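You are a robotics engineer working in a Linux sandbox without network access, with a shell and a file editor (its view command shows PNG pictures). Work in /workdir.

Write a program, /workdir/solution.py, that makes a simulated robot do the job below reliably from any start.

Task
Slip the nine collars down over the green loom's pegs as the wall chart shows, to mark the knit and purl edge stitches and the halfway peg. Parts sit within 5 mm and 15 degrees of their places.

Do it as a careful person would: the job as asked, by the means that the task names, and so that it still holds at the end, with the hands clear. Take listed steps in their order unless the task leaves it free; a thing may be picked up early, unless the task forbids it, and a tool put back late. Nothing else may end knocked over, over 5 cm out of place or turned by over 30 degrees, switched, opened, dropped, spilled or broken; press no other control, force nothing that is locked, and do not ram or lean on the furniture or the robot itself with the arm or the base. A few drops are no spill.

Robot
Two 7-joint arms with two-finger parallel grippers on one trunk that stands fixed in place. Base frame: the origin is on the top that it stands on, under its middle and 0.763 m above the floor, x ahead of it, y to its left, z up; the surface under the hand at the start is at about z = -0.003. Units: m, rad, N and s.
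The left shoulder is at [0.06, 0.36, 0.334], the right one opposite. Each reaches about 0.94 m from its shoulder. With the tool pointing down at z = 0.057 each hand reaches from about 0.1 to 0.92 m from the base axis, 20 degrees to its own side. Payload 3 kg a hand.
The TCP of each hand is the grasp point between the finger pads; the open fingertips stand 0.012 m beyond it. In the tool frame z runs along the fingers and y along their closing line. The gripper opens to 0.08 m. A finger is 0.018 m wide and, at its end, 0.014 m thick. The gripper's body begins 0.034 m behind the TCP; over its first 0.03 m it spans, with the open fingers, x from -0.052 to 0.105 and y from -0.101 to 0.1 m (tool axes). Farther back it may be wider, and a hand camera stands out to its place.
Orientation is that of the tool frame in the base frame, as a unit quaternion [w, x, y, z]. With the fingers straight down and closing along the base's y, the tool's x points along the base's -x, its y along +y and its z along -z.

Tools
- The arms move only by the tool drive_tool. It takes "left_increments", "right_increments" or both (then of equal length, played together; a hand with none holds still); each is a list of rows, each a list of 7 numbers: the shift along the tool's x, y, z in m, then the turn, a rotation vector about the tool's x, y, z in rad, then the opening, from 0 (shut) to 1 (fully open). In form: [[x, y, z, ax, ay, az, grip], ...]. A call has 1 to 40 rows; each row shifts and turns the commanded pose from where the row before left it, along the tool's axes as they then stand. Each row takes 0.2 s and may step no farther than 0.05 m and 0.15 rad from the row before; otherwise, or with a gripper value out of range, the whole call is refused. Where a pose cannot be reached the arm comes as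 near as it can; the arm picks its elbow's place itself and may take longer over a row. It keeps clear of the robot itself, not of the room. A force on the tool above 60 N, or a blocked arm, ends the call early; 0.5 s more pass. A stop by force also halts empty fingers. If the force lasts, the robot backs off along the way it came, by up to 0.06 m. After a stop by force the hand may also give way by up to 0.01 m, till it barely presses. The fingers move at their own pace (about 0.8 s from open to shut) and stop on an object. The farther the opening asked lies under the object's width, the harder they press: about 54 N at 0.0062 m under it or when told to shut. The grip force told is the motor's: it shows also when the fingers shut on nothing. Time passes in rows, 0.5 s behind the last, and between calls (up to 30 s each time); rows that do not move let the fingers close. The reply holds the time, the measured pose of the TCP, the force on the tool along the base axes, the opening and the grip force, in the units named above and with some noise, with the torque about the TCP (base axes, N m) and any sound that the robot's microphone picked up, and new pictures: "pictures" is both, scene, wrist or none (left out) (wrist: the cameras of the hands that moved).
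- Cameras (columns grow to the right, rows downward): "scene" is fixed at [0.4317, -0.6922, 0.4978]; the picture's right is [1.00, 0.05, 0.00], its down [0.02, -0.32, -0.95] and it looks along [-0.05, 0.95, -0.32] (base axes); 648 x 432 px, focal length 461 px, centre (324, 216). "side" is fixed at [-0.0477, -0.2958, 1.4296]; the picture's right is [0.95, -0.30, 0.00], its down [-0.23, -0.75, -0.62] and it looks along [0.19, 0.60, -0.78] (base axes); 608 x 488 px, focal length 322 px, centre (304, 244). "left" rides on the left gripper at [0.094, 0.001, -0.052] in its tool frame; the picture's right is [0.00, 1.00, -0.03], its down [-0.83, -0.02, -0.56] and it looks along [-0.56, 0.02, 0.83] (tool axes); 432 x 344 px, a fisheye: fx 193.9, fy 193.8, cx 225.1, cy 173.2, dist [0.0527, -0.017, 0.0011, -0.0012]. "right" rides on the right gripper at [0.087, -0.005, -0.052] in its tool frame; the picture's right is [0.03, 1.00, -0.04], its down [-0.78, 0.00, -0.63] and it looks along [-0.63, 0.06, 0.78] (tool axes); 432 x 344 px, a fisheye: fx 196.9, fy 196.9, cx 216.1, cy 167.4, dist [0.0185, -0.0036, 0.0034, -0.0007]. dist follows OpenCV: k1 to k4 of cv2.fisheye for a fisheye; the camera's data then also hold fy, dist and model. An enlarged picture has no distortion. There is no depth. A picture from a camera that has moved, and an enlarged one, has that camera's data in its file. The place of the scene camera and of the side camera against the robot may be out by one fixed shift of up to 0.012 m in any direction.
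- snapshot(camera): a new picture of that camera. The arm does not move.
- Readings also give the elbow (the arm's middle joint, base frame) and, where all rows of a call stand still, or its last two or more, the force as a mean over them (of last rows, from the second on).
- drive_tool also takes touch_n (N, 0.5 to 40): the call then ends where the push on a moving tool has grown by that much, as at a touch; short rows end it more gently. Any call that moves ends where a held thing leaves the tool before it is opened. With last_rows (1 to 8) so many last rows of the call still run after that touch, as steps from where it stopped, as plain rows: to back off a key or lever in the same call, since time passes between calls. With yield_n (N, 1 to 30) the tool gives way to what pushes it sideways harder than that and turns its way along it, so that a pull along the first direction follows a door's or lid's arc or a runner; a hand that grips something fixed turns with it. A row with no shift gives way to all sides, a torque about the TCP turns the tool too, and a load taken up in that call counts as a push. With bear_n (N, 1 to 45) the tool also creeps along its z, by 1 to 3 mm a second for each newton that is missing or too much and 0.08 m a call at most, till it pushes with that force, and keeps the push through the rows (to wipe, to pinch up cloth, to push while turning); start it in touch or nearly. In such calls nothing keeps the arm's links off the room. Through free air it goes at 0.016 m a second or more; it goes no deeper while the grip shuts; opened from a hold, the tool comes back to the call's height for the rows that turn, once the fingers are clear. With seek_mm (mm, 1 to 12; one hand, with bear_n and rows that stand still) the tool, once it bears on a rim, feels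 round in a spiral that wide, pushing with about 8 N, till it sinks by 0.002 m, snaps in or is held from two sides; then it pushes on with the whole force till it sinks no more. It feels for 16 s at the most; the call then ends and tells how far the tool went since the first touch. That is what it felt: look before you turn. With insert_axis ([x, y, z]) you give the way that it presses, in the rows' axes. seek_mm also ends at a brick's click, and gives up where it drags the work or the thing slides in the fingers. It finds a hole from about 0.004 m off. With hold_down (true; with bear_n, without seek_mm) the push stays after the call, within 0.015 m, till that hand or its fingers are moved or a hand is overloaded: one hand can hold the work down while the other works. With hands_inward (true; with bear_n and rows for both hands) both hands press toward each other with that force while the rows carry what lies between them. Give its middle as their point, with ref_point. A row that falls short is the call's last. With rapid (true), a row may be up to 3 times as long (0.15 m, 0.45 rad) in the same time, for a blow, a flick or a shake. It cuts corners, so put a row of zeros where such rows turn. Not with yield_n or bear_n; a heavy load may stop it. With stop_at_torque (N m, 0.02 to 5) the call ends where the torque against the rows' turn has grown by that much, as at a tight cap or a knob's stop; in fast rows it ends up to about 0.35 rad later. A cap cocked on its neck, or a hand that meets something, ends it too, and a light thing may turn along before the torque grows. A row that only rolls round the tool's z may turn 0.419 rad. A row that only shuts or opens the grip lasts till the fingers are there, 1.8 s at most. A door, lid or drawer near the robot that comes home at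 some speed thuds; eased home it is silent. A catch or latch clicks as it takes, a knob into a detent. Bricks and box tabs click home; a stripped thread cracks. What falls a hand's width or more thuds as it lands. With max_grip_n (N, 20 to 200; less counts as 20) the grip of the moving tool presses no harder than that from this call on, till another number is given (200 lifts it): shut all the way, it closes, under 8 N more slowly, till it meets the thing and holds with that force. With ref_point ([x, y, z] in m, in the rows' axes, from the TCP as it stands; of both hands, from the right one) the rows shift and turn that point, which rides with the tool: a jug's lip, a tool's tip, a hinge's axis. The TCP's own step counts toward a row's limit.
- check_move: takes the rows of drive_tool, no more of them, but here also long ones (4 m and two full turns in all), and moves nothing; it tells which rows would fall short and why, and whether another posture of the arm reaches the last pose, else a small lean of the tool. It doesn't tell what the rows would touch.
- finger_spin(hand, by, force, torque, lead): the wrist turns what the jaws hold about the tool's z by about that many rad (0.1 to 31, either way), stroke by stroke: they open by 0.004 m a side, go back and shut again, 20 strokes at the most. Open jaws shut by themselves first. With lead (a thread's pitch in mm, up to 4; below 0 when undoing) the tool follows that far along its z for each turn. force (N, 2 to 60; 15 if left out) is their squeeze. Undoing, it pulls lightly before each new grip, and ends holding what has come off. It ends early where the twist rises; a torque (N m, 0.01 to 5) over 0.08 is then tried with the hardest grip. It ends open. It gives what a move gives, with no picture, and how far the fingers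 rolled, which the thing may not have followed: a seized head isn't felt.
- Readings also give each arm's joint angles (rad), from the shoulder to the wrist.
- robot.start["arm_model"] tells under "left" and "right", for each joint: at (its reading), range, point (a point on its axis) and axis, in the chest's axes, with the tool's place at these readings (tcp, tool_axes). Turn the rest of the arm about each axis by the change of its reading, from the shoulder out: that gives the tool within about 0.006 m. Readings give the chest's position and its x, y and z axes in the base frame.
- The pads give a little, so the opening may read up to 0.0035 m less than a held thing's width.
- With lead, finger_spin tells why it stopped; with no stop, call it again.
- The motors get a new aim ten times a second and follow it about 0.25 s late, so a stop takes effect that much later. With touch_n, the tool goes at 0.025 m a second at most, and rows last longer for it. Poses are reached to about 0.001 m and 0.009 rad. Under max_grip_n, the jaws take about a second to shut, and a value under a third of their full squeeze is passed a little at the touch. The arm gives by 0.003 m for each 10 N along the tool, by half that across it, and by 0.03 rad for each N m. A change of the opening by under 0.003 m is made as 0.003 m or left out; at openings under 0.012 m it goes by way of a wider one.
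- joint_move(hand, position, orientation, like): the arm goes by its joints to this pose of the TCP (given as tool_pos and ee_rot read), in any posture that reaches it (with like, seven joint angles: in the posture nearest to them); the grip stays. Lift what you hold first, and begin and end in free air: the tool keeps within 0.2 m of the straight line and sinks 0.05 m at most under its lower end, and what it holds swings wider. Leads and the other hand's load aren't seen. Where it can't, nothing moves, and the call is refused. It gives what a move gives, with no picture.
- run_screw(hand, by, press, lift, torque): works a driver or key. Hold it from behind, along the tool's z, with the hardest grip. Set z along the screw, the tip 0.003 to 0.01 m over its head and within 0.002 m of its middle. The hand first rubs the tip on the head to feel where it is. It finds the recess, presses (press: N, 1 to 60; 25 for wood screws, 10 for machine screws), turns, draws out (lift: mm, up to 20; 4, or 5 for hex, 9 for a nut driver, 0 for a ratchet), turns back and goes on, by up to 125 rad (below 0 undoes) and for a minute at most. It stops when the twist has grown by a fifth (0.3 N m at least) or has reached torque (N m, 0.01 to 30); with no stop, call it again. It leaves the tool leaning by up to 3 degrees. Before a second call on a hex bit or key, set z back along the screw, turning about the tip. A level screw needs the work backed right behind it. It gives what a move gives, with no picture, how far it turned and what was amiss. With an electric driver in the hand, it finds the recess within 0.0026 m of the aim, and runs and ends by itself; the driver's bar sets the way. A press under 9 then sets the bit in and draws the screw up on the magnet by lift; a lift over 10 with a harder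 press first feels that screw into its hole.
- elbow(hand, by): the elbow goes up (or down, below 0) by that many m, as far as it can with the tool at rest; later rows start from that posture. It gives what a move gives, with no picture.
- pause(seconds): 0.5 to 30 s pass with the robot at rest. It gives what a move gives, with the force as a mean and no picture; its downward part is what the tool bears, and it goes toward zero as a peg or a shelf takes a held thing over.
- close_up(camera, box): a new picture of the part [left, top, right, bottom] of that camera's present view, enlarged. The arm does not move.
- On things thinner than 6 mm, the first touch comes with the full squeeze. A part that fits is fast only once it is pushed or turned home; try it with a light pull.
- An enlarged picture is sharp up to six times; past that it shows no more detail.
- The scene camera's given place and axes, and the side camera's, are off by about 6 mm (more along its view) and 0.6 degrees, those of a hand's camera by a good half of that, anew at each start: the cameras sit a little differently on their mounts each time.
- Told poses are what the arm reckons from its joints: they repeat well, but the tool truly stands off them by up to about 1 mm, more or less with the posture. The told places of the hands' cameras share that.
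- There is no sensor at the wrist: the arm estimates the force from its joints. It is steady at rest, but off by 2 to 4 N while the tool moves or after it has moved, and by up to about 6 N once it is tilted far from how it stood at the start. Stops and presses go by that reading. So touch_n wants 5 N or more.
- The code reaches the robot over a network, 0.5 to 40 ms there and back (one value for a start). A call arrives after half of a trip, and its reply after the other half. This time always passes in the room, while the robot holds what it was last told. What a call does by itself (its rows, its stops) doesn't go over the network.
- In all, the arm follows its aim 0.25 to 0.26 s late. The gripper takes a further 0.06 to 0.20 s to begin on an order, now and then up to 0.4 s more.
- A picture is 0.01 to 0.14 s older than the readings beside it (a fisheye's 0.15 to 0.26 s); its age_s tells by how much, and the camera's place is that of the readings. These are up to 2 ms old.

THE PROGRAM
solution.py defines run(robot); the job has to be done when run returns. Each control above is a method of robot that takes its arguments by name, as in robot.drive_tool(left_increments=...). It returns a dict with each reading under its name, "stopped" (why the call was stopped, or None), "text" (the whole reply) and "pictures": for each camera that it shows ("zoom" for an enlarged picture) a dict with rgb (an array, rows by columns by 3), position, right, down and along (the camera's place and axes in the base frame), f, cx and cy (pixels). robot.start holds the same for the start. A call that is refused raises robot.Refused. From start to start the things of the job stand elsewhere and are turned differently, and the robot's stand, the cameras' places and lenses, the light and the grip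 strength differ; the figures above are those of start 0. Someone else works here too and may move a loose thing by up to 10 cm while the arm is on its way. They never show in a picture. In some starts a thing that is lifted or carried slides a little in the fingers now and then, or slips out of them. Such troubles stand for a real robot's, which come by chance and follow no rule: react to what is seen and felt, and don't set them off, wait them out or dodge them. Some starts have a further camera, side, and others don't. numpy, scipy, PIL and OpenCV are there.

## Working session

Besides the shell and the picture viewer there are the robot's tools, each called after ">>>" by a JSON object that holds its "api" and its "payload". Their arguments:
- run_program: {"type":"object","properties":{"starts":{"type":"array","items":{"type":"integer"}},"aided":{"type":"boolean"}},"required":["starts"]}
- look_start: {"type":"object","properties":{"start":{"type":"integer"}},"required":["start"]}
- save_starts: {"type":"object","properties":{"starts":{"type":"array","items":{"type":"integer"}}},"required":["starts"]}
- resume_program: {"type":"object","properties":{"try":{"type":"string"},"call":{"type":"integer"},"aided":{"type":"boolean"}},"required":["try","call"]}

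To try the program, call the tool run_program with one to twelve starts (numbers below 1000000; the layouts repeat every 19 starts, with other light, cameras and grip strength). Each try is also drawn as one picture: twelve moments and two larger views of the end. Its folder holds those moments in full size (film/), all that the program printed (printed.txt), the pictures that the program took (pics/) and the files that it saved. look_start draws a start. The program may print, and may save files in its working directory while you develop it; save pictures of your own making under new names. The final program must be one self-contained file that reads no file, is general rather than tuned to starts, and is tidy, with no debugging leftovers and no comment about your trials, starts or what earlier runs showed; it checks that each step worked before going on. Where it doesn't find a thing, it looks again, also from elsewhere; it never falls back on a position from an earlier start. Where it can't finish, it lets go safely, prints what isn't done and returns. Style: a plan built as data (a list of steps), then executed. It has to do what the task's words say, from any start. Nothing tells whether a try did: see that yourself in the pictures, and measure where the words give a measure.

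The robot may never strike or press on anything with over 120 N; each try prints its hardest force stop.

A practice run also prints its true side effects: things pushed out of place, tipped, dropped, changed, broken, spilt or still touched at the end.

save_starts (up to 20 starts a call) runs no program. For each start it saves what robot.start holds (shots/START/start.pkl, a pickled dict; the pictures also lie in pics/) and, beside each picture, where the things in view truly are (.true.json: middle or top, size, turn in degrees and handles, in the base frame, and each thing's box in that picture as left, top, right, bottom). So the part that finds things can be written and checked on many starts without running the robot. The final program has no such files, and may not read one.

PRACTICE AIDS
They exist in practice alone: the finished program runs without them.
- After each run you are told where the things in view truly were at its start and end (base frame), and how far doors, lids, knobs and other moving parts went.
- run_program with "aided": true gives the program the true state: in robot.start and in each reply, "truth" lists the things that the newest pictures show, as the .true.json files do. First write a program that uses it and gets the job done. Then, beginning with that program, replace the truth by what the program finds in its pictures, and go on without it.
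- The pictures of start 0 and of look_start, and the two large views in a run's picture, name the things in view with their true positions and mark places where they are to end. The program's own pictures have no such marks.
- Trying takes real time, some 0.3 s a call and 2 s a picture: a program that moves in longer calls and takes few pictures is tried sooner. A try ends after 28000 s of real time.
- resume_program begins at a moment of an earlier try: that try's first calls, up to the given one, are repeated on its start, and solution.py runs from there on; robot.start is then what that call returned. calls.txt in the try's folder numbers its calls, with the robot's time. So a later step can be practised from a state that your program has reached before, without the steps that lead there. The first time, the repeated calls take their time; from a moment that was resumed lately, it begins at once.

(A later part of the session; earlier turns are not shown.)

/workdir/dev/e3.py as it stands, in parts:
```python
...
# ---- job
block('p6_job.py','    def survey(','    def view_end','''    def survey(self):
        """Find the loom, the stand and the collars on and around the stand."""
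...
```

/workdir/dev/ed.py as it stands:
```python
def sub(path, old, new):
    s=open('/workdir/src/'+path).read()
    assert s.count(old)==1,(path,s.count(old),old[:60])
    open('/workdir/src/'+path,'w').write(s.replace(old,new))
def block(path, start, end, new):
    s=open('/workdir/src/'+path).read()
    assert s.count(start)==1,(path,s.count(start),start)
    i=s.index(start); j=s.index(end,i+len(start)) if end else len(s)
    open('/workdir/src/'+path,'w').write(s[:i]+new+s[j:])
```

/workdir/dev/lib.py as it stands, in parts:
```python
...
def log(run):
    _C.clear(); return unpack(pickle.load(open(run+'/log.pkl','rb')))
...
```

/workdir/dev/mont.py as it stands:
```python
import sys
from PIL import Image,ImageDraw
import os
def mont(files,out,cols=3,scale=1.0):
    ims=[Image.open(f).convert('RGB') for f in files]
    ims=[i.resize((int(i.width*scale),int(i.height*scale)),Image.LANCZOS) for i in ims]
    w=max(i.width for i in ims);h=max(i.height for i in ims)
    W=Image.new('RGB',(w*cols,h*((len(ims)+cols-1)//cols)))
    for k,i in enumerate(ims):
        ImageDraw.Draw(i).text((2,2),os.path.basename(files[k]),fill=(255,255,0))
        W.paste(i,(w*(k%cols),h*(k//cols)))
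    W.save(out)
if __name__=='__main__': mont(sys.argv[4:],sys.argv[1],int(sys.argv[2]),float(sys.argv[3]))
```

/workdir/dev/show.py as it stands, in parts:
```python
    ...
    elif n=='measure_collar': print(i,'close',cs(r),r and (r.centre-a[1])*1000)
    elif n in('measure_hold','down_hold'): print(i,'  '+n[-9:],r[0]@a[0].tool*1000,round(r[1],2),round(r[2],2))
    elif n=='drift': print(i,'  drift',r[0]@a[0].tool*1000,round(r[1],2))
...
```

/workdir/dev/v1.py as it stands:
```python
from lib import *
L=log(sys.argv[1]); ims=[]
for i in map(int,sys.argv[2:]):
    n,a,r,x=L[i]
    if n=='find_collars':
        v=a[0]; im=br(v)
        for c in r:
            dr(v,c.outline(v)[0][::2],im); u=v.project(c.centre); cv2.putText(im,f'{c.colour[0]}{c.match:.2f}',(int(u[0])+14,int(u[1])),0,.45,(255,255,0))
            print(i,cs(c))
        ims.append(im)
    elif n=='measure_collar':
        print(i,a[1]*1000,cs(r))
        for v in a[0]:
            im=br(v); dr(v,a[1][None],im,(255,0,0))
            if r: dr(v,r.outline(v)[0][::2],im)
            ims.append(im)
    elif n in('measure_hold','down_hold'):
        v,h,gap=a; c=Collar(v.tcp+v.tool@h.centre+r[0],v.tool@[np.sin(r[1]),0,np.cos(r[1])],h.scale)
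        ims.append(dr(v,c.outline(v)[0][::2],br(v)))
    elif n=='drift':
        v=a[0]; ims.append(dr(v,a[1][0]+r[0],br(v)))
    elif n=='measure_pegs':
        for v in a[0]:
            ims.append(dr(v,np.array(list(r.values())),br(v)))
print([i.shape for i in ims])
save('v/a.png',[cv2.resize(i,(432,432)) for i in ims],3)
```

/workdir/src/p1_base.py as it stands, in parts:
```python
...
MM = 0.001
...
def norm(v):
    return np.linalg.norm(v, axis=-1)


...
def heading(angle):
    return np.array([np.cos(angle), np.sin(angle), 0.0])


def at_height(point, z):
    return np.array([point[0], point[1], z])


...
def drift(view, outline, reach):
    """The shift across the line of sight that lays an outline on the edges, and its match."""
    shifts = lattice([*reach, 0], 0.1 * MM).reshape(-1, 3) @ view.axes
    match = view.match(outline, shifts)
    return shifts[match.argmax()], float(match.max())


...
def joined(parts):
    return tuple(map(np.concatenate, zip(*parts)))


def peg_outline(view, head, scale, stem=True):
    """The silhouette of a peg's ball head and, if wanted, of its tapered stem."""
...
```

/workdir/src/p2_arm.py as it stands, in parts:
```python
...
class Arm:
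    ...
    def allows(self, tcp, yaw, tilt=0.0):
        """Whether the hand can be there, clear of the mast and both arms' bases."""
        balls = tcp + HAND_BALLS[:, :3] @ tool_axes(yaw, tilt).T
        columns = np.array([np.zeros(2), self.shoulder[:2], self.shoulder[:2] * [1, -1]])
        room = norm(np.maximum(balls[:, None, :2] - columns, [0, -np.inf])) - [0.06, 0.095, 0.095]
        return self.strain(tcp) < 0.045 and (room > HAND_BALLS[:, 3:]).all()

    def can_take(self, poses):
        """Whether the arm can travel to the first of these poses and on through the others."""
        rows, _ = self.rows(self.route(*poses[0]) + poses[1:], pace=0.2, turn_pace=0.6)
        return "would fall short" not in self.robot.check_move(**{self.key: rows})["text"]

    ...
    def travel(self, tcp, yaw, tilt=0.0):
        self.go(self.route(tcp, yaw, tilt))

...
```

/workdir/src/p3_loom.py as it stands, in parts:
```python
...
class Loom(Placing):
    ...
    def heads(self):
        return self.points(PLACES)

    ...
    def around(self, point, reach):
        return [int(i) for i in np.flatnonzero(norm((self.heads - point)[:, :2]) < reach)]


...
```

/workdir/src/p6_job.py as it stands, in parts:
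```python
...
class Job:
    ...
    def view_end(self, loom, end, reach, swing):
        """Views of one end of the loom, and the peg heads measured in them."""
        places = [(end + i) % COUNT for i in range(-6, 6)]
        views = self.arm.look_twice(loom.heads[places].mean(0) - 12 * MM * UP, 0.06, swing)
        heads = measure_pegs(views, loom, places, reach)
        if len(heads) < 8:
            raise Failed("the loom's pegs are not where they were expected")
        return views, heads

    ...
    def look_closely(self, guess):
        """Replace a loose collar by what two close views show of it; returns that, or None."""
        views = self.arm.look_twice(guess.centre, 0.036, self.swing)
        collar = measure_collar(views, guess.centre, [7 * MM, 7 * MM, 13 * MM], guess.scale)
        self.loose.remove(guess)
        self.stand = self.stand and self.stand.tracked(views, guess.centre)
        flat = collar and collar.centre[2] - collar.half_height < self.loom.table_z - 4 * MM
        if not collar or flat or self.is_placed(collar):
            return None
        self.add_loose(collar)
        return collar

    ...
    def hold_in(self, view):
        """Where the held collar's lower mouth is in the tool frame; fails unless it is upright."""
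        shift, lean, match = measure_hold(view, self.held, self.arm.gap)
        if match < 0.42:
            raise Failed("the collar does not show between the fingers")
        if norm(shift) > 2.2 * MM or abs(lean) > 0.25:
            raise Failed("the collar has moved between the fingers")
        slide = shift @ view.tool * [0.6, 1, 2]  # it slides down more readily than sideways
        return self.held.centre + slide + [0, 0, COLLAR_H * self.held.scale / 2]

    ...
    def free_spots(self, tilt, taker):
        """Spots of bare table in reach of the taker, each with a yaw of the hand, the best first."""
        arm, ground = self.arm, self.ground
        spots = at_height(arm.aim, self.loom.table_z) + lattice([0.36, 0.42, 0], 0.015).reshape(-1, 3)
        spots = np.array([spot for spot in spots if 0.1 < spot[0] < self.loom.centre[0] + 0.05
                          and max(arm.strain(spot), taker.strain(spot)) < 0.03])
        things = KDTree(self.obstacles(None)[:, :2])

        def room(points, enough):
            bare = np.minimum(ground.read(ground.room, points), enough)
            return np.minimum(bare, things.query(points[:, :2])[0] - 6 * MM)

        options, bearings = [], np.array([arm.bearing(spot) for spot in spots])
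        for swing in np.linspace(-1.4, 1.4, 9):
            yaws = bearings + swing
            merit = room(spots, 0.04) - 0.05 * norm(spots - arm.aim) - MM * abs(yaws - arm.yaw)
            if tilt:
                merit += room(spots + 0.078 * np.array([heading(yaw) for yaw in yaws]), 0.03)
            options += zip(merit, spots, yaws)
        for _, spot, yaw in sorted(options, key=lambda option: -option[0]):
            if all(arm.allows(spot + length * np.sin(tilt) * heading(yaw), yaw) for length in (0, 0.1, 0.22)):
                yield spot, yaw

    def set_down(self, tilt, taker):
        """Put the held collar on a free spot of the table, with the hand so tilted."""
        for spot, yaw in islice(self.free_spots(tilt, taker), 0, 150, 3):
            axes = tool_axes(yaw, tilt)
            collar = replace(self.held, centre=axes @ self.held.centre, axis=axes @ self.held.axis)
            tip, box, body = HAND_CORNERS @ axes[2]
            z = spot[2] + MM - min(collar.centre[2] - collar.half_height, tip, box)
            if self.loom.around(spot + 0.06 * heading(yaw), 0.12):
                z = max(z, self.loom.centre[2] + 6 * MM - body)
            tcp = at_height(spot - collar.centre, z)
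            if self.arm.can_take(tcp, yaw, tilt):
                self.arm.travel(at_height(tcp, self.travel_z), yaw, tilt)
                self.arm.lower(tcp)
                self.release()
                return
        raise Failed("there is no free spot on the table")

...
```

```bash
cd /workdir && cat > dev/e4.py <<'E'
from ed import *
sub('p6_job.py','''            if self.arm.can_take(tcp, yaw, tilt):
                self.arm.travel(at_height(tcp, self.travel_z), yaw, tilt)
''','''            above = at_height(tcp, self.travel_z), yaw, tilt
            if self.arm.can_take([above, (tcp, yaw, tilt)]):
                self.arm.travel(*above)
''')
sub('p6_job.py','if all(arm.allows(spot + length * np.sin(tilt) * heading(yaw), yaw) for length in (0, 0.1, 0.22)):','if arm.allows(spot, yaw) and arm.allows(spot, yaw, tilt):')
E
python3 dev/e4.py; python3 -m pyflakes --version; python3 -m pylint --version 2>&1 | head -1
cat > dev/brief.py <<'E'
from lib import *
for run in sys.argv[1:]:
  L=log(run); print('\n==',run,end='')
  for i,(n,a,r,x) in enumerate(L):
    f=isinstance(r,str) and r.startswith('FAILED')
    if n=='pick': print(f'\n{i} {a[1].colour[0]}{"" if a[1].upright else "L"} mer{L[i+1][2].merit*1000:.1f}' if L[i+1][2] else f'\n{i} nograsp',end=' ')
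    elif n=='survey': print(f'\n{i} survey',end=' ')
    elif n=='slip_on': print(f'>{a[1]}',end=' ')
    elif n=='set_down': print(f'DOWN{a[1]}',end=' ')
    if f: print('[F]',end=' '); continue
    if n=='grip' and (a[1]<.0135 or not r): print(f'g{a[1]*1000:.1f}:{x[0]*1000:.1f}/{x[1]:.0f}{"" if r else "!"}',end=' ')
    elif n=='lower': e=(x[3]-a[1])*1000; print(f'lo{norm(e[:2]):.1f},{e[2]:.0f}'+(f'/{x[1]:.0f}N' if x[1]>.5 else ''),end=' ')
    elif n in('measure_hold','down_hold'): s=r[0]@a[0].tool*1000; print(f'{n[0]}h{np.sign(s[0])*norm(s[::2]):.1f},{r[1]:.1f},{r[2]:.2f}'.replace('0.','.'),end=' ')
    elif n=='drift' and a[2][0]>MM: print(f'dr{norm(r[0])*1000:.1f}',end=' ')
    elif n=='measure_collar' and not r: print(f'(none{i})',end=' ')
    elif n=='stop': print('STOP',r.split(':')[-1][:24],end=' ')
    elif n=='measure_pegs' and r and a[3][2]<4*MM:
        d=norm(np.mean([r[p]-a[1].heads[p] for p in r],0)[:2])*1000
        if d>1.2: print(f'loom{d:.1f}',end=' ')
print()
E
python3 dev/brief.py runs/020_start*
```

```text
python3.13: No module named pylint
== runs/020_start0
0 survey 
23 p mer2.6 lo0.7,0 g9.8:10.0/3 mh-.1,.0,.85 >1 mh-.0,.0,.97 dr0.0 lo0.3,-0/7N dh-.1,.1,.77 
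52 w mer4.0 lo0.5,0 g9.8:10.3/2 mh-.1,-.1,.91 >2 mh-.1,.0,.90 dr0.4 lo0.2,0/2N dh-.3,.0,.59 
78 p mer2.7 lo0.2,0 g9.8:10.0/3 mh.6,.0,.91 >3 mh.7,.0,.93 dr0.1 lo1.0,0/8N dh.3,.0,.78 
106 w mer4.0 lo0.5,1 g9.8:10.0/2 mh.2,.1,.95 >4 mh-.0,.1,.94 dr0.3 lo0.4,0/4N dh-.1,.0,.70 
131 p mer2.4 lo0.4,0 g9.8:10.0/2 mh-1.0,.0,.96 >134 mh-1.1,.0,.95 dr0.2 lo0.3,0/5N dh-1.2,.0,.64 
158 w mer3.1 lo0.2,0 g9.8:9.7/4 mh.2,.0,.92 >135 mh-.0,.0,.86 dr0.4 lo0.3,-0/7N dh.2,.0,.69 loom2.3 
197 survey 
224 w mer2.3 lo0.2,0 g9.8:9.7/4 mh-.0,.1,.92 >135 mh-.1,.1,.92 dr0.2 lo0.4,0/10N dh-.1,.0,.76 
248 p mer2.0 lo0.5,1 g9.8:10.3/2 mh-.4,.0,.97 >136 mh-.5,.0,.94 dr0.3 lo0.3,-0/54N dh-.3,.0,.54 loom2.3 
278 w mer4.0 [F] lo0.5,0 g9.8:10.0/3 STOP  the held thing left the DOWN0.0 [F] 
== runs/020_start1
0 survey 
23 p mer3.9 lo0.4,-0 g10.2:10.6/2 mh.6,.0,.92 >1 mh.7,.1,.94 dr1.2 lo0.2,0/6N dh.0,.0,.81 (none51) 
60 w mer4.0 lo0.1,0 g10.2:9.9/3 mh-.7,.0,.96 >2 mh-.8,.1,.80 dr1.4 lo0.5,0/7N dh-1.7,.0,.69 
86 p mer2.6 lo0.2,-0 g10.2:9.9/3 mh-.9,.0,.96 >3 mh-.8,.1,.95 dr0.7 lo0.2,0/8N dh-.9,.0,.74 
114 w mer3.9 lo0.1,-0 g10.2:10.2/5 mh-.1,.0,.95 >4 mh-.1,.0,.81 dr0.4 lo0.2,-0/12N dh-1.0,.0,.70 
139 p mer1.0 lo0.4,0 g10.2:10.2/3 mh-.3,.0,.98 >134 mh-.3,.0,.96 dr0.6 lo0.1,0/7N dh-.7,.0,.42 
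166 w mer2.6 lo0.4,-0 g10.2:9.9/4 mh.5,.0,.93 >135 mh.5,.1,.87 dr0.3 lo0.5,-1/7N dh.8,.0,.63 
190 p mer3.5 lo0.1,-0 g10.2:10.2/2 mh.6,.0,.99 >136 [F] mh2.3,.0,.99 DOWN0.0 [F] 
== runs/020_start14
0 survey 
25 p mer4.0 lo0.4,0 g9.6:9.4/3 mh.2,.0,.83 >1 mh.5,.0,.95 dr0.1 lo0.3,-0/8N dh.5,.1,.81 
62 w mer4.0 lo0.2,-0 g9.6:9.4/2 mh.0,.0,.91 >2 mh.2,.0,.87 dr0.1 lo0.2,0/7N dh-.0,.0,.58 loom3.4 
88 p mer3.9 lo0.3,-0 g9.6:9.1/3 mh.5,.0,.89 >3 mh.4,.0,.93 dr0.3 lo0.2,-0/66N dh-.1,.0,.75 
116 w mer3.8 lo0.4,0 g9.6:9.4/4 mh.3,.0,.87 >4 mh.0,.0,.85 dr0.3 lo0.8,-0/11N dh.0,.0,.64 loom1.5 
141 p mer2.5 lo0.4,-1 g9.6:9.2/3 mh-.6,.0,.98 >134 mh-.5,.0,.98 dr0.4 lo0.5,-0/9N dh-.9,.0,.69 
168 w mer3.8 lo0.4,0 g9.6:9.9/1 mh.2,.0,.95 >135 mh.0,.0,.85 dr0.1 lo0.9,1/2N dh.3,.0,.63 loom2.0 
192 p mer2.6 lo0.6,0 g9.6:9.4/2 mh.7,.0,.97 >136 mh.7,.0,.87 dr0.8 lo0.3,0/6N dh.3,.0,.73 
227 w mer1.3 lo0.3,-0 g9.6:9.2/4 mh.3,-.1,.90 >137 mh.4,.0,.96 dr0.4 lo0.2,-0/12N dh.3,.1,.55 loom1.9 
253 o mer4.0 lo0.3,0 g9.6:9.2/3 mh.3,.0,.88 >69 mh.4,.0,.98 dr0.9 lo0.3,0/9N dh.3,.1,.73 
271 survey loom1.8 
== runs/020_start9
0 survey 
23 p mer4.0 lo0.3,-0 g11.2:11.8/10 mh-.1,.0,.99 >1 mh-.0,.0,.98 dr0.4 lo0.2,-0/10N dh-.0,-.1,.76 
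51 w mer3.2 lo0.5,0 g11.2:11.4/2 mh.5,.0,.98 >2 mh.4,.1,.88 dr0.2 lo0.2,0/3N dh.3,.1,.70 
77 p mer3.9 lo0.3,-0 g11.2:11.4/1 mh-.7,.0,.90 >3 mh-.6,.1,.94 dr0.6 lo0.1,-0/4N dh-.7,.1,.75 
104 w mer2.1 lo0.4,0 g11.2:11.5/2 mh-.3,.0,.94 >4 mh-.3,.0,.79 dr0.4 lo0.2,1/4N dh-.4,.0,.49 
129 p mer3.9 lo0.6,0 g11.2:11.5/2 mh.2,.0,.92 >134 mh.4,.1,.79 dr0.4 lo0.2,0/4N dh.2,.0,.62 
155 wL mer3.8 lo0.2,-0 g11.2:11.4/2 DOWN0.84 [F] 
python3.13: No module named pyflakes
```

```bash
cd /workdir && python3 dev/show.py runs/020_start0 158 172 | cut -c1-150; python3 dev/show.py runs/020_start0 274 286 | cut -c1-250; python3 dev/show.py runs/020_start14 258 300| cut -c1-150; python3 dev/v1.py runs/020_start0 168 170 >/dev/null; cp v/a.png v/b.png;  python3 dev/v1.py runs/020_start14 263 265 > /dev/null; python3 -c "
import cv2,numpy as np
cv2.imwrite('v/c.png',np.vstack([cv2.imread('v/b.png'),cv2.imread('v/a.png')]))"
```

```text
158 pick merit 3.1
160   lower [0.1  0.23 0.17] (0.0154, 0.0, 225.2) 3.45 0.0
161   grip 9.8 (0.0097, 3.5, 229.0) True
162   sure_hold [ 0.16 -0.    0.13] 0.0 0.92
163 slip_on [135]
164   sure_hold [-0.01 -0.4   0.02] 0.0 0.86
165   drift [-0.01 -0.4   0.02] 0.74
166   drift [ 0.3  -0.2   0.26] 0.74
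167   lower [-0.26 -0.04 -0.38] (0.0103, 6.8, 239.1) 2.16 0.0
168   down_hold [ 0.14 -0.5   0.15] 0.0 0.69
170 pegs missing [0] [ 1.96  1.18 -0.16] pwpwp---
276 close w[388.   64.6  -0.1] t6 m0.75 [-1.75  1.13 -2.09]
278 pick FAILED stopped in row 4 (right hand): the held thing left the tool; the commanded pose is now the measured one
280   lower [-0.48  0.23  0.11] (0.0157, 0.1, 381.1) 0.91 0.0
281   grip 9.8 (0.01, 3.0, 384.7) True
282 STOP right [0.39 0.06 0.05] (np.float64(0.911196177116385), 0.0008799957135990024) [0.39 0.07 0.04] stopped in row 4 (right hand): the held thing left the tool; the commanded pose is now the ['right_joint angles: [0.63, 0.518, 0.251, 2.236, -0.31
283 set_down FAILED
258 slip_on [69]
259   sure_hold [ 0.34 -0.18  0.23] 0.0 0.98
260   drift [-0.25 -0.81 -0.09] 0.7
261   drift [0.34 0.32 0.19] 0.96
262   lower [ 0.06 -0.25  0.11] (0.0101, 8.7, 390.7) 0.58 0.0
263   down_hold [0.25 0.01 0.16] 0.1 0.73
265 pegs missing [] [-0.43 -0.61 -0.17] ---
267 pegs missing [69, 73] [-0.1   0.02  0.01] --
269 pegs missing [67] [0.15 0.24 0.19] -
271 survey []
273 park ['right']
274 pegs missing [] [ 1.77  5.1  -0.14] 
275 pegs missing [136, 0, 5] [0.48 2.24 0.03] 
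277 found w0.61L p0.61L w0.71L p0.61 p0.51 w0.45L w0.33L w0.33L
278 found w0.50 p0.64L w0.49 w0.40 p0.47L w0.42 w0.41
279 found w0.46L
280 found w0.68L w0.61 p0.61L p0.48 p0.63 p0.47 w0.36L w0.36L w0.37
281 found w0.42 p0.51L w0.47 w0.46 p0.54L w0.52 w0.38 w0.40
282 found p0.63 w0.56L p0.52 w0.48L w0.45 p0.42 p0.45L o0.57L w0.43
284 close o[494.  286.8  11.4] t3 m0.49 [ 1.42  1.56 -3.15]
286 pegs missing [] [-0.    0.04 -0.49] oopwpw
288 pegs missing [] [ 0.16  0.01 -0.44] opwpwpw
290 pegs missing [136, 0] [-1.63  0.83  1.42] pwpwpwpw
```

View /workdir/v/c.png

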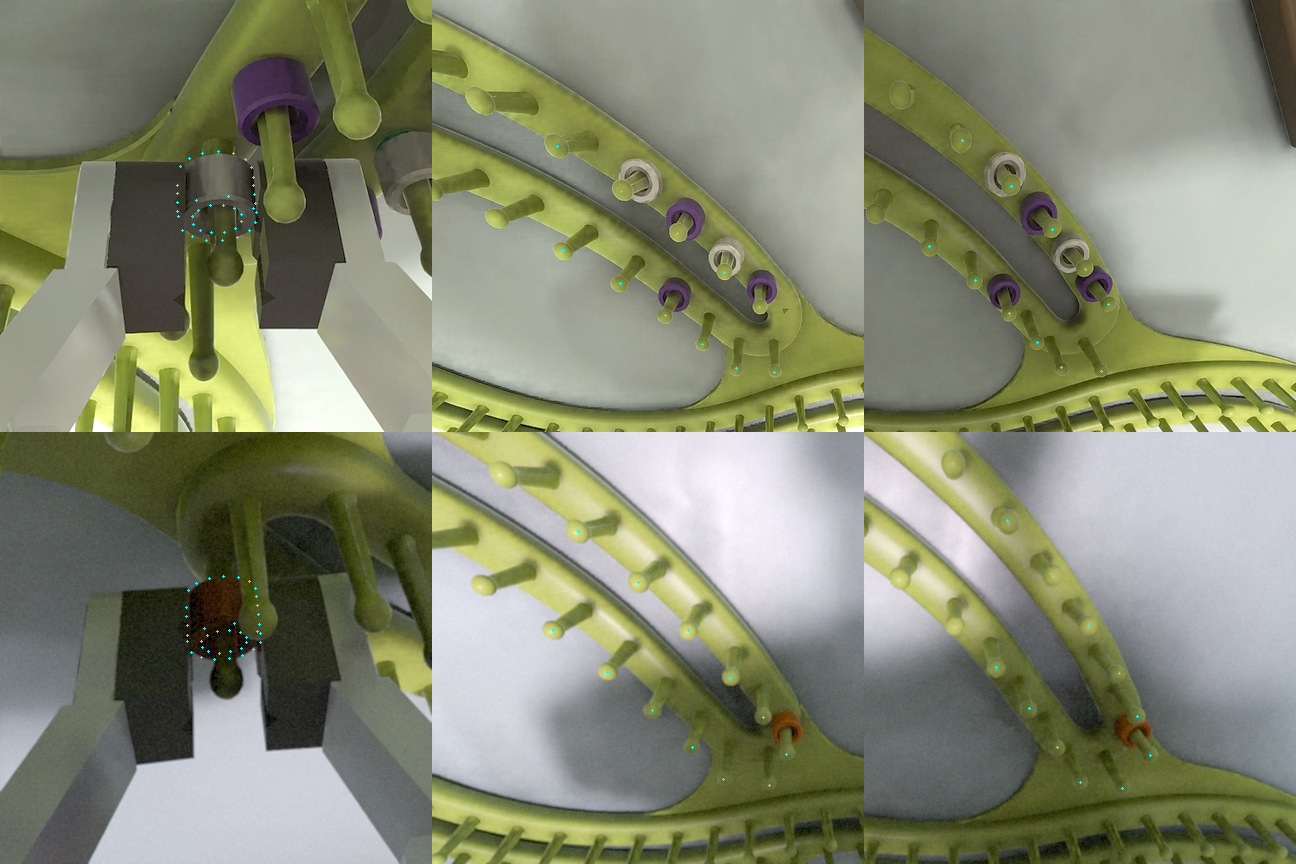

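```bash
cd /workdir && cat > dev/s5.py <<'E'
from lib import *
for run in sys.argv[1:]:
  L=log(run); print(run)
  for i,(n,a,r,x) in enumerate(L):
    if n=='slip_on': peg=a[1]
    if n=='down_hold':
        nx=next((e for e in L[i:] if e[0]=='measure_pegs'),None); loom=nx[1][1]; v=a[0]; head=loom.heads[peg]
        after=np.mean([nx[2][p]-loom.heads[p] for p in nx[2]],0)
        ids=[j for j in loom.around(head,.036) if j]
        s,m=drift(v,joined([peg_outline(v,loom.heads[j],loom.scale) for j in ids]),[4*MM,4*MM])
        before=L[i-3][2][0] if L[i-3][0]=='drift' and L[i-2][0]=='drift' else L[i-4][2][0]
        g=L[i+1]; lo=next(e for e in L[i::-1] if e[0]=='lower')
        print(' ',peg,'before',before@v.tool*1000,'down',s@v.tool*1000,round(m,2),'after',after@v.tool*1000,'rel',round(g[3][0]*1000,1),round(g[3][2]-lo[3][2],1))
E
python3 dev/s5.py runs/020_start0 runs/020_start14; python3 dev/s3.py runs/020_start14 | head -5; grep -n " 239.[0-9] s" runs/020_start0/calls.txt
```

```text
runs/020_start0
  1 before [0. 0. 0.] down [ 0.   0.1 -0. ] 0.65 after [-0.    0.25 -0.06] rel 15.9 1.4
  2 before [ 0.3  -0.2   0.26] down [ 0.06 -0.5   0.08] 0.61 after [ 0.48 -0.54  0.15] rel 15.1 1.3
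  3 before [-0.08 -0.   -0.06] down [-0.01 -0.3   0.01] 0.58 after [ 0.09 -0.19 -0.43] rel 15.9 1.3
  4 before [ 0.15 -0.2   0.13] down [ 0.16 -0.    0.13] 0.65 after [0.04 0.17 0.39] rel 15.4 1.4
  134 before [0.16 0.1  0.12] down [ 0.39 -0.    0.31] 0.56 after [ 0.65  0.19 -0.2 ] rel 15.4 1.4
  135 before [-0.01 -0.4   0.02] down [ 0.16 -0.    0.13] 0.57 after [ 0.11 -2.29  0.15] rel 15.4 1.3
  135 before [ 0.16 -0.    0.13] down [ 0.38 -0.3   0.33] 0.55 after [ 0.62  0.02 -0.1 ] rel 14.9 1.3
  136 before [ 0.15 -0.2   0.13] down [-0.1  -0.7  -0.04] 0.55 after [-0.5   2.26 -0.01] rel 15.7 1.4
runs/020_start14
  1 before [-0.08  0.09 -0.06] down [-0.59  0.07 -0.38] 0.62 after [ 0.02 -0.15  0.18] rel 15.0 1.4
  2 before [-0.08  0.09 -0.06] down [-0.08 -0.   -0.05] 0.63 after [-0.71 -3.36  0.36] rel 15.1 1.3
  3 before [-0.25  0.08 -0.17] down [-1.27 -0.07 -0.8 ] 0.62 after [-0.68  0.07 -0.54] rel 15.3 1.5
  4 before [-0.25  0.08 -0.17] down [-0.25 -1.01 -0.07] 0.6 after [-0.37 -1.41  0.84] rel 15.3 1.4
  134 before [0.17 0.31 0.08] down [-0.34 -0.52 -0.17] 0.57 after [-0.32 -0.74  0.01] rel 15.1 1.5
  135 before [-0.09  0.09 -0.06] down [-0.76 -0.04 -0.48] 0.57 after [-0.12  2.    0.38] rel 15.0 1.4
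  136 before [-0.59  0.27 -0.4 ] down [-0.59 -0.03 -0.37] 0.6 after [-0.54  0.59 -0.65] rel 15.0 1.4
  137 before [-0.25  0.28 -0.18] down [-0.25 -0.61 -0.11] 0.63 after [-0.32 -0.12 -0.61] rel 15.3 1.4
  69 before [-0.25 -0.81 -0.09] down [ 0.   -1.69  0.14] 0.4 after [ 0.69 -0.27  0.17] rel 15.1 1.4
t14 211 136 True -[402.5 210.8  11.8] t3 m0.34 [ 0.2   0.22 -0.25] 0.65
t14 246 136 True -[402.1 211.3  12.7] t5 m0.27 [0.02 0.05 0.15] 0.6
t14 266 69 True o[492.6 286.   12.1] t14 m0.16 [-0.23 -0.74 -0.39] 0.49
t14 268 69 True o[492.4 285.8  11.9] t3 m0.13 [-0.39 -0.88 -0.59] 0.52
t14 270 69 True o[492.6 286.2  12.4] t2 m0.13 [-0.11 -0.72 -0.27] 0.52
222:222 239.1 s pause
223:223 239.1 s close_up
```

```bash
cd /workdir && cat > solution.py <<'E'
import numpy as np
def run(robot):
    def g(o,n,dz=0.0,**k):
        r=robot.drive_tool(right_increments=[[0,0,dz,0,0,0,o/80]]*n,**k)
        print(r['stopped'],f"{r['right_finger_gap']*1000:.1f}/{r['right_gripper_force']:.1f}",r['right_ft_force'])
        robot.close_up(camera='right',box=[170,70,290,190])
    g(15.35,3); g(15.35,3); g(15.35,1,-.004); g(15.35,1,-.006); g(15.35,1,-.01); g(15.35,1,-.01)
E
```

```text
(no output)
```

>>> {"api": "resume_program", "payload": {"try": "020_start0", "call": 223}}

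```text
start 0: the program ran to its end; ended at 244 s after 12 calls; force stops 0; side effects: collar is still touched; picture: runs/021_start0/film.png
truly, at the start (base frame, m): serpentine knitting loom middle [0.339, 0.183, 0.013], turned -81.0 degrees; knit peg collar middle [0.226, 0.078, 0.012], turned 89.0 degrees; purl peg collar middle [0.147, 0.13, 0.0], turned -6.0 degrees; knit peg collar middle [0.222, 0.029, 0.012], turned -7.0 degrees; purl peg collar middle [0.184, 0.086, 0.012], turned 100.0 degrees; knit peg collar middle [0.194, 0.048, 0.012], turned 84.0 degrees; purl peg collar middle [0.229, 0.002, 0.012], turned -58.0 degrees; knit peg collar middle [0.186, -0.049, 0.0], turned -114.0 degrees; purl peg collar middle [0.173, -0.02, 0.0], turned 167.0 degrees; halfway peg collar middle [0.203, -0.013, 0.012], turned 157.0 degrees; bead jar lid middle [0.702, -0.048, 0.086], turned -54.0 degrees; crochet hook middle [0.563, 0.048, -0.001], turned -92.0 degrees; bead jar middle [0.702, -0.048, 0.043], turned -54.0 degrees; crochet hook middle [0.617, 0.095, 0.001], turned -86.0 degrees; notions dish middle [0.706, 0.051, 0.013], turned -81.0 degrees; hook pot middle [0.688, 0.175, 0.041], turned -93.0 degrees
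truly, at the end (base frame, m): serpentine knitting loom middle [0.341, 0.183, 0.013], turned -80.0 degrees; knit peg collar middle [0.308, 0.078, 0.011], turned -148.0 degrees; purl peg collar middle [0.303, 0.095, 0.013], turned 39.0 degrees; knit peg collar middle [0.33, 0.095, 0.011], turned 15.0 degrees; purl peg collar middle [0.312, 0.062, 0.011], turned 150.0 degrees; knit peg collar middle [0.301, 0.112, 0.011], turned 90.0 degrees; purl peg collar middle [0.23, 0.002, 0.012], turned -58.0 degrees; knit peg collar middle [0.186, -0.049, 0.0], turned -114.0 degrees; purl peg collar middle [0.328, 0.112, 0.047], turned 96.0 degrees; halfway peg collar middle [0.204, -0.012, 0.012], turned 157.0 degrees; collar stand middle [0.211, 0.029, 0.007], turned -79.0 degrees; crochet hook middle [0.563, 0.048, -0.001], turned -92.0 degrees; crochet hook middle [0.617, 0.095, 0.001], turned -86.0 degrees; lamp remote middle [0.502, -0.137, 0.003], turned -83.0 degrees; lamp key middle [0.503, -0.142, 0.009], slid to -0.0 (shut 0.0, open 0.001); spot key middle [0.506, -0.164, 0.009], slid to -0.0 (shut 0.0, open 0.001)
truly, parts that move: lamp key slides from 0 (shut) to 1 (open) mm: -0 at the start, -0 to -0 on the way, -0 at the end; spot key slides from 0 (shut) to 1 (open) mm: -0 at the start, -0 to -0 on the way, -0 at the end; reset key slides from 0 (shut) to 1 (open) mm: -0 at the start, -0 to -0 on the way, -0 at the end
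None 15.4/0.1 [-0.4, 0.0, 0.2]
None 15.4/0.1 [-0.2, -0.2, 0.0]
None 15.4/0.0 [0.2, -0.7, 1.7]
None 15.4/0.1 [0.7, -1.0, 1.0]
None 15.4/0.1 [0.3, -0.4, 0.0]
None 15.4/0.1 [-0.6, -1.1, 1.2]
```

```bash
cd /workdir && python3 dev/mont.py v/a.png 3 1 $(ls runs/021_start0/pics/*zoom.png | tail -6)
```

```text
(no output)
```

View /workdir/v/a.png

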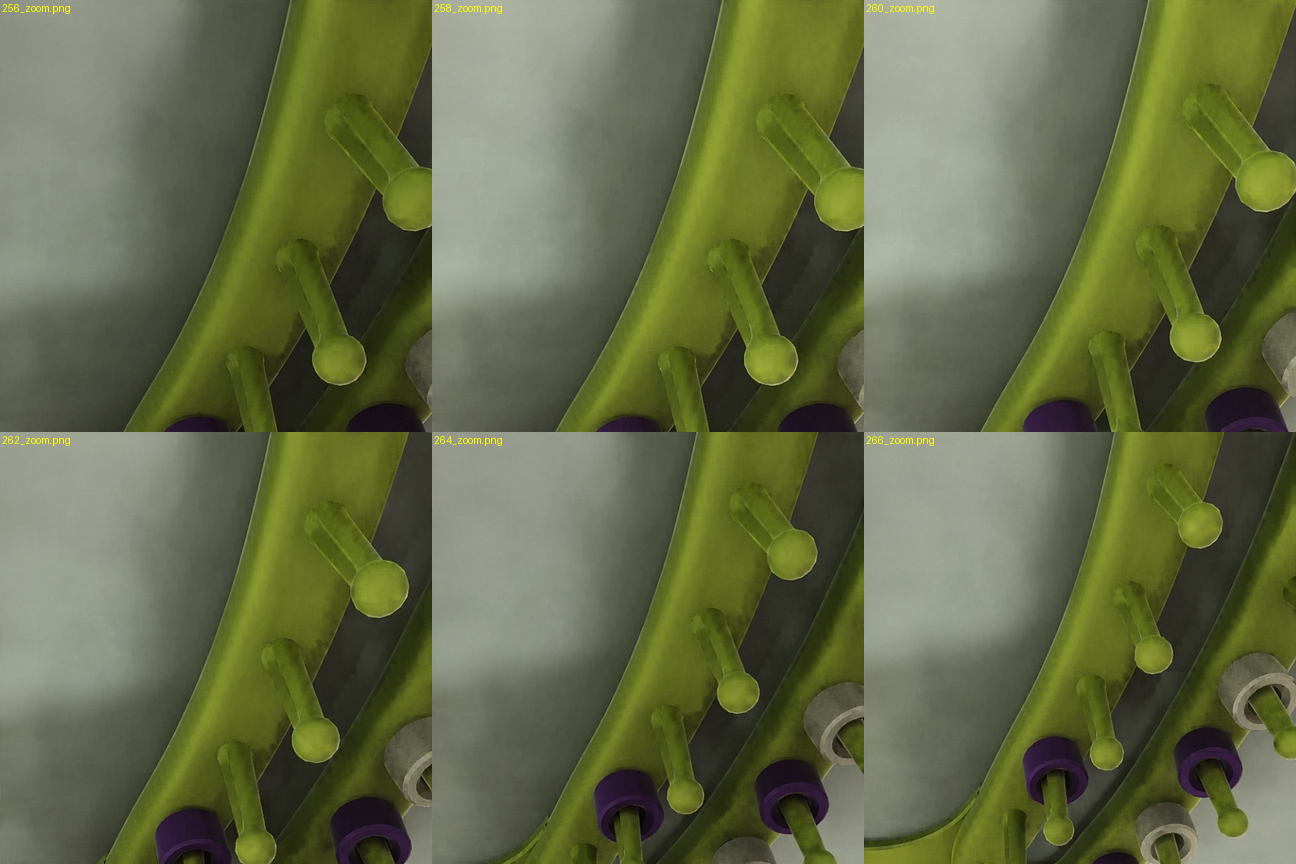

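```bash
cd /workdir && cat > solution.py <<'E'
import numpy as np
def run(robot):
    def g(o,n,dz=0.0,**k):
        r=robot.drive_tool(right_increments=[[0,0,dz,0,0,0,o/80]]*n,**k)
        p=robot.close_up(camera='right',box=[165,180,255,270])
        print(r['stopped'],f"{r['right_finger_gap']*1000:.1f}/{r['right_gripper_force']:.1f}",r['right_ft_force'],r['right_tool_pos'],[t for t in p['truth'] if 'purl' in str(t)][:1])
    robot.close_up(camera='right',box=[165,180,255,270])
    g(15.35,3); g(15.35,3,-.01); g(25,3); g(50,3); g(80,3)
E
```

```text
(no output)
```

>>> {"api": "resume_program", "payload": {"try": "020_start0", "call": 223, "aided": true}}

```text
start 0: the program ran to its end; ended at 246 s after 11 calls; force stops 0; side effects: none; picture: runs/022_start0/film.png
truly, at the start (base frame, m): serpentine knitting loom middle [0.339, 0.183, 0.013], turned -81.0 degrees; knit peg collar middle [0.226, 0.078, 0.012], turned 89.0 degrees; purl peg collar middle [0.147, 0.13, 0.0], turned -6.0 degrees; knit peg collar middle [0.222, 0.029, 0.012], turned -7.0 degrees; purl peg collar middle [0.184, 0.086, 0.012], turned 100.0 degrees; knit peg collar middle [0.194, 0.048, 0.012], turned 84.0 degrees; purl peg collar middle [0.229, 0.002, 0.012], turned -58.0 degrees; knit peg collar middle [0.186, -0.049, 0.0], turned -114.0 degrees; purl peg collar middle [0.173, -0.02, 0.0], turned 167.0 degrees; halfway peg collar middle [0.203, -0.013, 0.012], turned 157.0 degrees; bead jar lid middle [0.702, -0.048, 0.086], turned -54.0 degrees; crochet hook middle [0.563, 0.048, -0.001], turned -92.0 degrees; bead jar middle [0.702, -0.048, 0.043], turned -54.0 degrees; crochet hook middle [0.617, 0.095, 0.001], turned -86.0 degrees; notions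 dish middle [0.706, 0.051, 0.013], turned -81.0 degrees; hook pot middle [0.688, 0.175, 0.041], turned -93.0 degrees
truly, at the end (base frame, m): 
truly, parts that move: lamp key slides from 0 (shut) to 1 (open) mm: -0 at the start, -0 to -0 on the way, -0 at the end; spot key slides from 0 (shut) to 1 (open) mm: -0 at the start, -0 to -0 on the way, -0 at the end
None 15.4/0.0 [-0.3, -0.2, 0.2] [0.3261, 0.1105, 0.0259] [{'name': 'purl peg collar', 'centre': [0.303, 0.094, 0.013], 'size': [0.011, 0.011, 0.008], 'yaw': 39.0, 'tilt': 2, 'foot_top_z': [0.009, 0.017]}]
None 15.4/0.1 [0.5, -1.4, 1.4] [0.3259, 0.1105, 0.0563] [{'name': 'purl peg collar', 'centre': [0.304, 0.095, 0.013], 'size': [0.011, 0.011, 0.008], 'yaw': 38.0, 'tilt': 6, 'foot_top_z': [0.008, 0.017]}]
None 25.4/0.0 [0.3, -1.5, 1.4] [0.3261, 0.1105, 0.0563] []
None 50.2/0.0 [0.3, -1.5, 1.5] [0.3261, 0.1105, 0.0562] []
None 79.9/0.0 [0.2, -1.4, 1.2] [0.3261, 0.1105, 0.0562] []
```

```bash
cd /workdir && python3 dev/mont.py v/a.png 3 0.8 $(ls runs/022_start0/pics/*zoom.png | tail -6)
```

```text
(no output)
```

View /workdir/v/a.png

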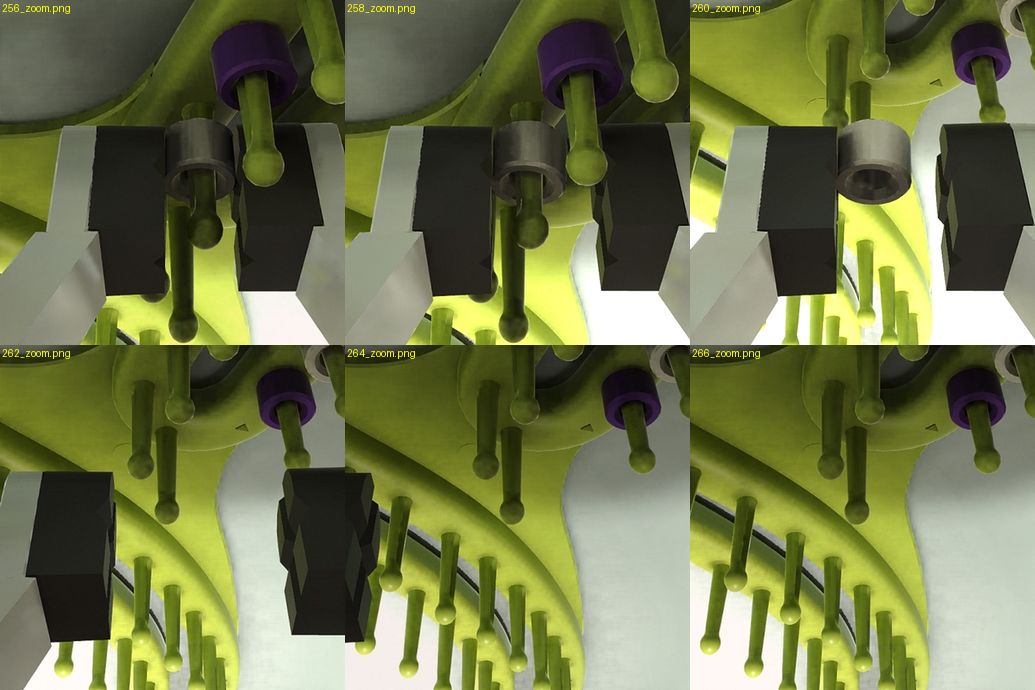

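```bash
cd /workdir && cat > solution.py <<'E'
import numpy as np
def run(robot):
    def g(o,n,dz=0.0,**k):
        r=robot.drive_tool(right_increments=[[0,0,dz,0,0,0,o/80]]*n,**k)
    g(15.35,3)
    for s in (1,1,1,1,2,4,10,20):
        r=robot.pause(seconds=s); print(r['time_s']); robot.close_up(camera='right',box=[165,180,255,270])
E
```

```text
(no output)
```

>>> {"api": "resume_program", "payload": {"try": "020_start0", "call": 223}}

```text
start 0: the program ran to its end; ended at 284 s after 17 calls; force stops 0; side effects: collar is still touched; picture: runs/023_start0/film.png
truly, at the start (base frame, m): serpentine knitting loom middle [0.339, 0.183, 0.013], turned -81.0 degrees; knit peg collar middle [0.226, 0.078, 0.012], turned 89.0 degrees; purl peg collar middle [0.147, 0.13, 0.0], turned -6.0 degrees; knit peg collar middle [0.222, 0.029, 0.012], turned -7.0 degrees; purl peg collar middle [0.184, 0.086, 0.012], turned 100.0 degrees; knit peg collar middle [0.194, 0.048, 0.012], turned 84.0 degrees; purl peg collar middle [0.229, 0.002, 0.012], turned -58.0 degrees; knit peg collar middle [0.186, -0.049, 0.0], turned -114.0 degrees; purl peg collar middle [0.173, -0.02, 0.0], turned 167.0 degrees; halfway peg collar middle [0.203, -0.013, 0.012], turned 157.0 degrees; bead jar lid middle [0.702, -0.048, 0.086], turned -54.0 degrees; crochet hook middle [0.563, 0.048, -0.001], turned -92.0 degrees; bead jar middle [0.702, -0.048, 0.043], turned -54.0 degrees; crochet hook middle [0.617, 0.095, 0.001], turned -86.0 degrees; notions dish middle [0.706, 0.051, 0.013], turned -81.0 degrees; hook pot middle [0.688, 0.175, 0.041], turned -93.0 degrees
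truly, at the end (base frame, m): serpentine knitting loom middle [0.341, 0.183, 0.013], turned -80.0 degrees; knit peg collar middle [0.308, 0.078, 0.011], turned -148.0 degrees; purl peg collar middle [0.303, 0.094, 0.013], turned 39.0 degrees; knit peg collar middle [0.33, 0.095, 0.011], turned 14.0 degrees; purl peg collar middle [0.312, 0.062, 0.011], turned 150.0 degrees; purl peg collar middle [0.23, 0.002, 0.012], turned -58.0 degrees; knit peg collar middle [0.186, -0.049, 0.0], turned -114.0 degrees; purl peg collar middle [0.328, 0.111, 0.016], turned 97.0 degrees; halfway peg collar middle [0.204, -0.012, 0.012], turned 157.0 degrees; coil stitch marker middle [0.303, 0.095, 0.008], turned -82.0 degrees; collar stand middle [0.211, 0.029, 0.007], turned -79.0 degrees; crochet hook middle [0.563, 0.048, -0.001], turned -92.0 degrees; crochet hook middle [0.617, 0.095, 0.001], turned -86.0 degrees; lamp remote middle [0.502, -0.137, 0.003], turned -83.0 degrees; lamp key middle [0.503, -0.142, 0.009], slid to -0.0 (shut 0.0, open 0.001); spot key middle [0.506, -0.164, 0.009], slid to -0.0 (shut 0.0, open 0.001)
truly, parts that move: lamp key slides from 0 (shut) to 1 (open) mm: -0 at the start, -0 to -0 on the way, -0 at the end; spot key slides from 0 (shut) to 1 (open) mm: -0 at the start, -0 to -0 on the way, -0 at the end
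241.9
243.4
244.9
246.4
248.9
253.4
264.0
284.5
```

```bash
cd /workdir && python3 dev/mont.py v/a.png 4 0.6 $(ls runs/023_start0/pics/*zoom.png | tail -8)
```

```text
(no output)
```

```bash
cd /workdir && cat > dev/rel.py <<'E'
import numpy as np
def run(robot):
    def g(o,n=3,dz=0.0,dx=0,dy=0,pic=True,**k):
        r=robot.drive_tool(right_increments=[[dx/1e3,dy/1e3,dz/1e3,0,0,0,o/80]]*n,**k)
        print(r['stopped'],f"{r['right_finger_gap']*1000:.1f}/{r['right_gripper_force']:.1f}",r['right_ft_force'],r['right_tool_pos'])
        if pic: robot.pause(seconds=.5); robot.close_up(camera='right',box=[165,180,255,270])
E
cp dev/rel.py solution.py; echo "    g(15.35); g(18.6); g(15.35); g(18.6); g(22); g(25.5)" >> solution.py
```

```text
(no output)
```

>>> {"api": "resume_program", "payload": {"try": "020_start0", "call": 223, "aided": true}}

```text
start 0: the program ran to its end; ended at 252 s after 18 calls; force stops 0; side effects: collar is still touched; picture: runs/024_start0/film.png
truly, at the start (base frame, m): serpentine knitting loom middle [0.339, 0.183, 0.013], turned -81.0 degrees; knit peg collar middle [0.226, 0.078, 0.012], turned 89.0 degrees; purl peg collar middle [0.147, 0.13, 0.0], turned -6.0 degrees; knit peg collar middle [0.222, 0.029, 0.012], turned -7.0 degrees; purl peg collar middle [0.184, 0.086, 0.012], turned 100.0 degrees; knit peg collar middle [0.194, 0.048, 0.012], turned 84.0 degrees; purl peg collar middle [0.229, 0.002, 0.012], turned -58.0 degrees; knit peg collar middle [0.186, -0.049, 0.0], turned -114.0 degrees; purl peg collar middle [0.173, -0.02, 0.0], turned 167.0 degrees; halfway peg collar middle [0.203, -0.013, 0.012], turned 157.0 degrees; bead jar lid middle [0.702, -0.048, 0.086], turned -54.0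 degrees; crochet hook middle [0.563, 0.048, -0.001], turned -92.0 degrees; bead jar middle [0.702, -0.048, 0.043], turned -54.0 degrees; crochet hook middle [0.617, 0.095, 0.001], turned -86.0 degrees; notions dish middle [0.706, 0.051, 0.013], turned -81.0 degrees; hook pot middle [0.688, 0.175, 0.041], turned -93.0 degrees
truly, at the end (base frame, m): serpentine knitting loom middle [0.338, 0.18, 0.013], turned -81.0 degrees; knit peg collar middle [0.304, 0.076, 0.011], turned -148.0 degrees; purl peg collar middle [0.299, 0.092, 0.013], turned 35.0 degrees; knit peg collar middle [0.326, 0.093, 0.011], turned 16.0 degrees; purl peg collar middle [0.307, 0.06, 0.011], turned 150.0 degrees; purl peg collar middle [0.23, 0.002, 0.012], turned -58.0 degrees; knit peg collar middle [0.186, -0.049, 0.0], turned -114.0 degrees; purl peg collar middle [0.324, 0.109, 0.011], turned 95.0 degrees; halfway peg collar middle [0.204, -0.012, 0.012], turned 157.0 degrees; collar stand middle [0.211, 0.029, 0.007], turned -79.0 degrees; crochet hook middle [0.563, 0.048, -0.001], turned -92.0 degrees; crochet hook middle [0.617, 0.095, 0.001], turned -86.0 degrees; lamp remote middle [0.502, -0.137, 0.003], turned -83.0 degrees; lamp key middle [0.503, -0.142, 0.009], slid to -0.0 (shut 0.0, open 0.001); spot key middle [0.506, -0.164, 0.009], slid to -0.0 (shut 0.0, open 0.001); pencil middle [0.636, 0.236, 0.001], turned 12.0 degrees
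truly, parts that move: lamp key slides from 0 (shut) to 1 (open) mm: -0 at the start, -0 to -0 on the way, -0 at the end; spot key slides from 0 (shut) to 1 (open) mm: -0 at the start, -0 to -0 on the way, -0 at the end
None 15.4/0.0 [-0.3, -0.2, 0.2] [0.3261, 0.1105, 0.0259]
None 18.1/0.1 [0.0, 0.0, 0.2] [0.3262, 0.1105, 0.026]
None 15.1/0.1 [-0.5, -0.3, 0.1] [0.3261, 0.1105, 0.0259]
None 18.1/0.1 [-0.1, -0.3, 0.1] [0.3262, 0.1105, 0.0259]
None 22.1/0.0 [-0.4, 0.3, -0.1] [0.3262, 0.1105, 0.0258]
None 25.1/0.0 [-0.1, 0.5, -0.2] [0.3263, 0.1106, 0.0259]
```

```bash
cd /workdir && rm v/a.png; python3 dev/mont.py v/a.png 3 0.7 $(ls runs/024_start0/pics/*zoom.png | tail -6)
```

```text
(no output)
```

View /workdir/v/a.png

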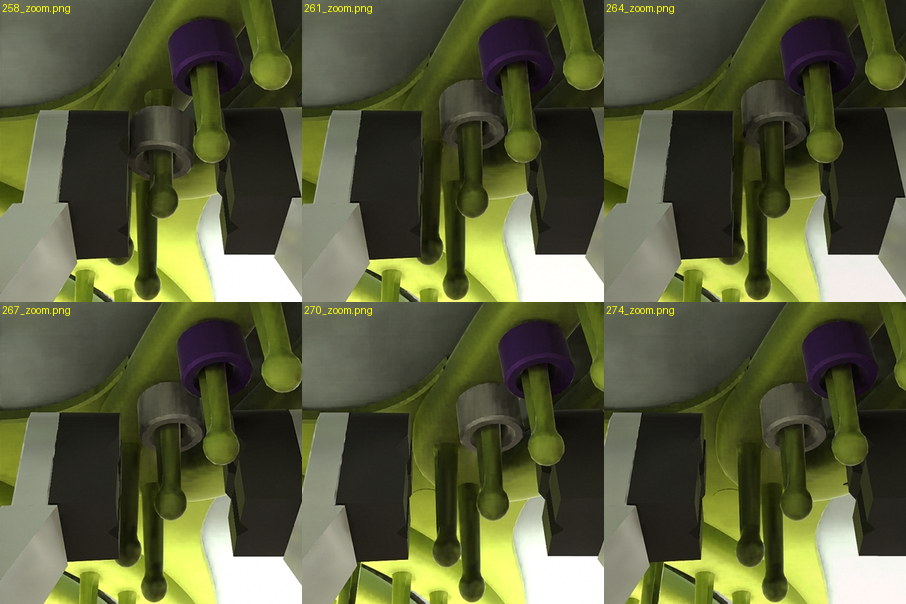

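```bash
cd /workdir && cp dev/rel.py solution.py; echo "    g(15.35); g(12.3); g(15.35); g(15.35,2,dz=2.5); g(15.35,1,dz=1.5); g(15.35,2,dz=-3.25)" >> solution.py
```

```text
(no output)
```

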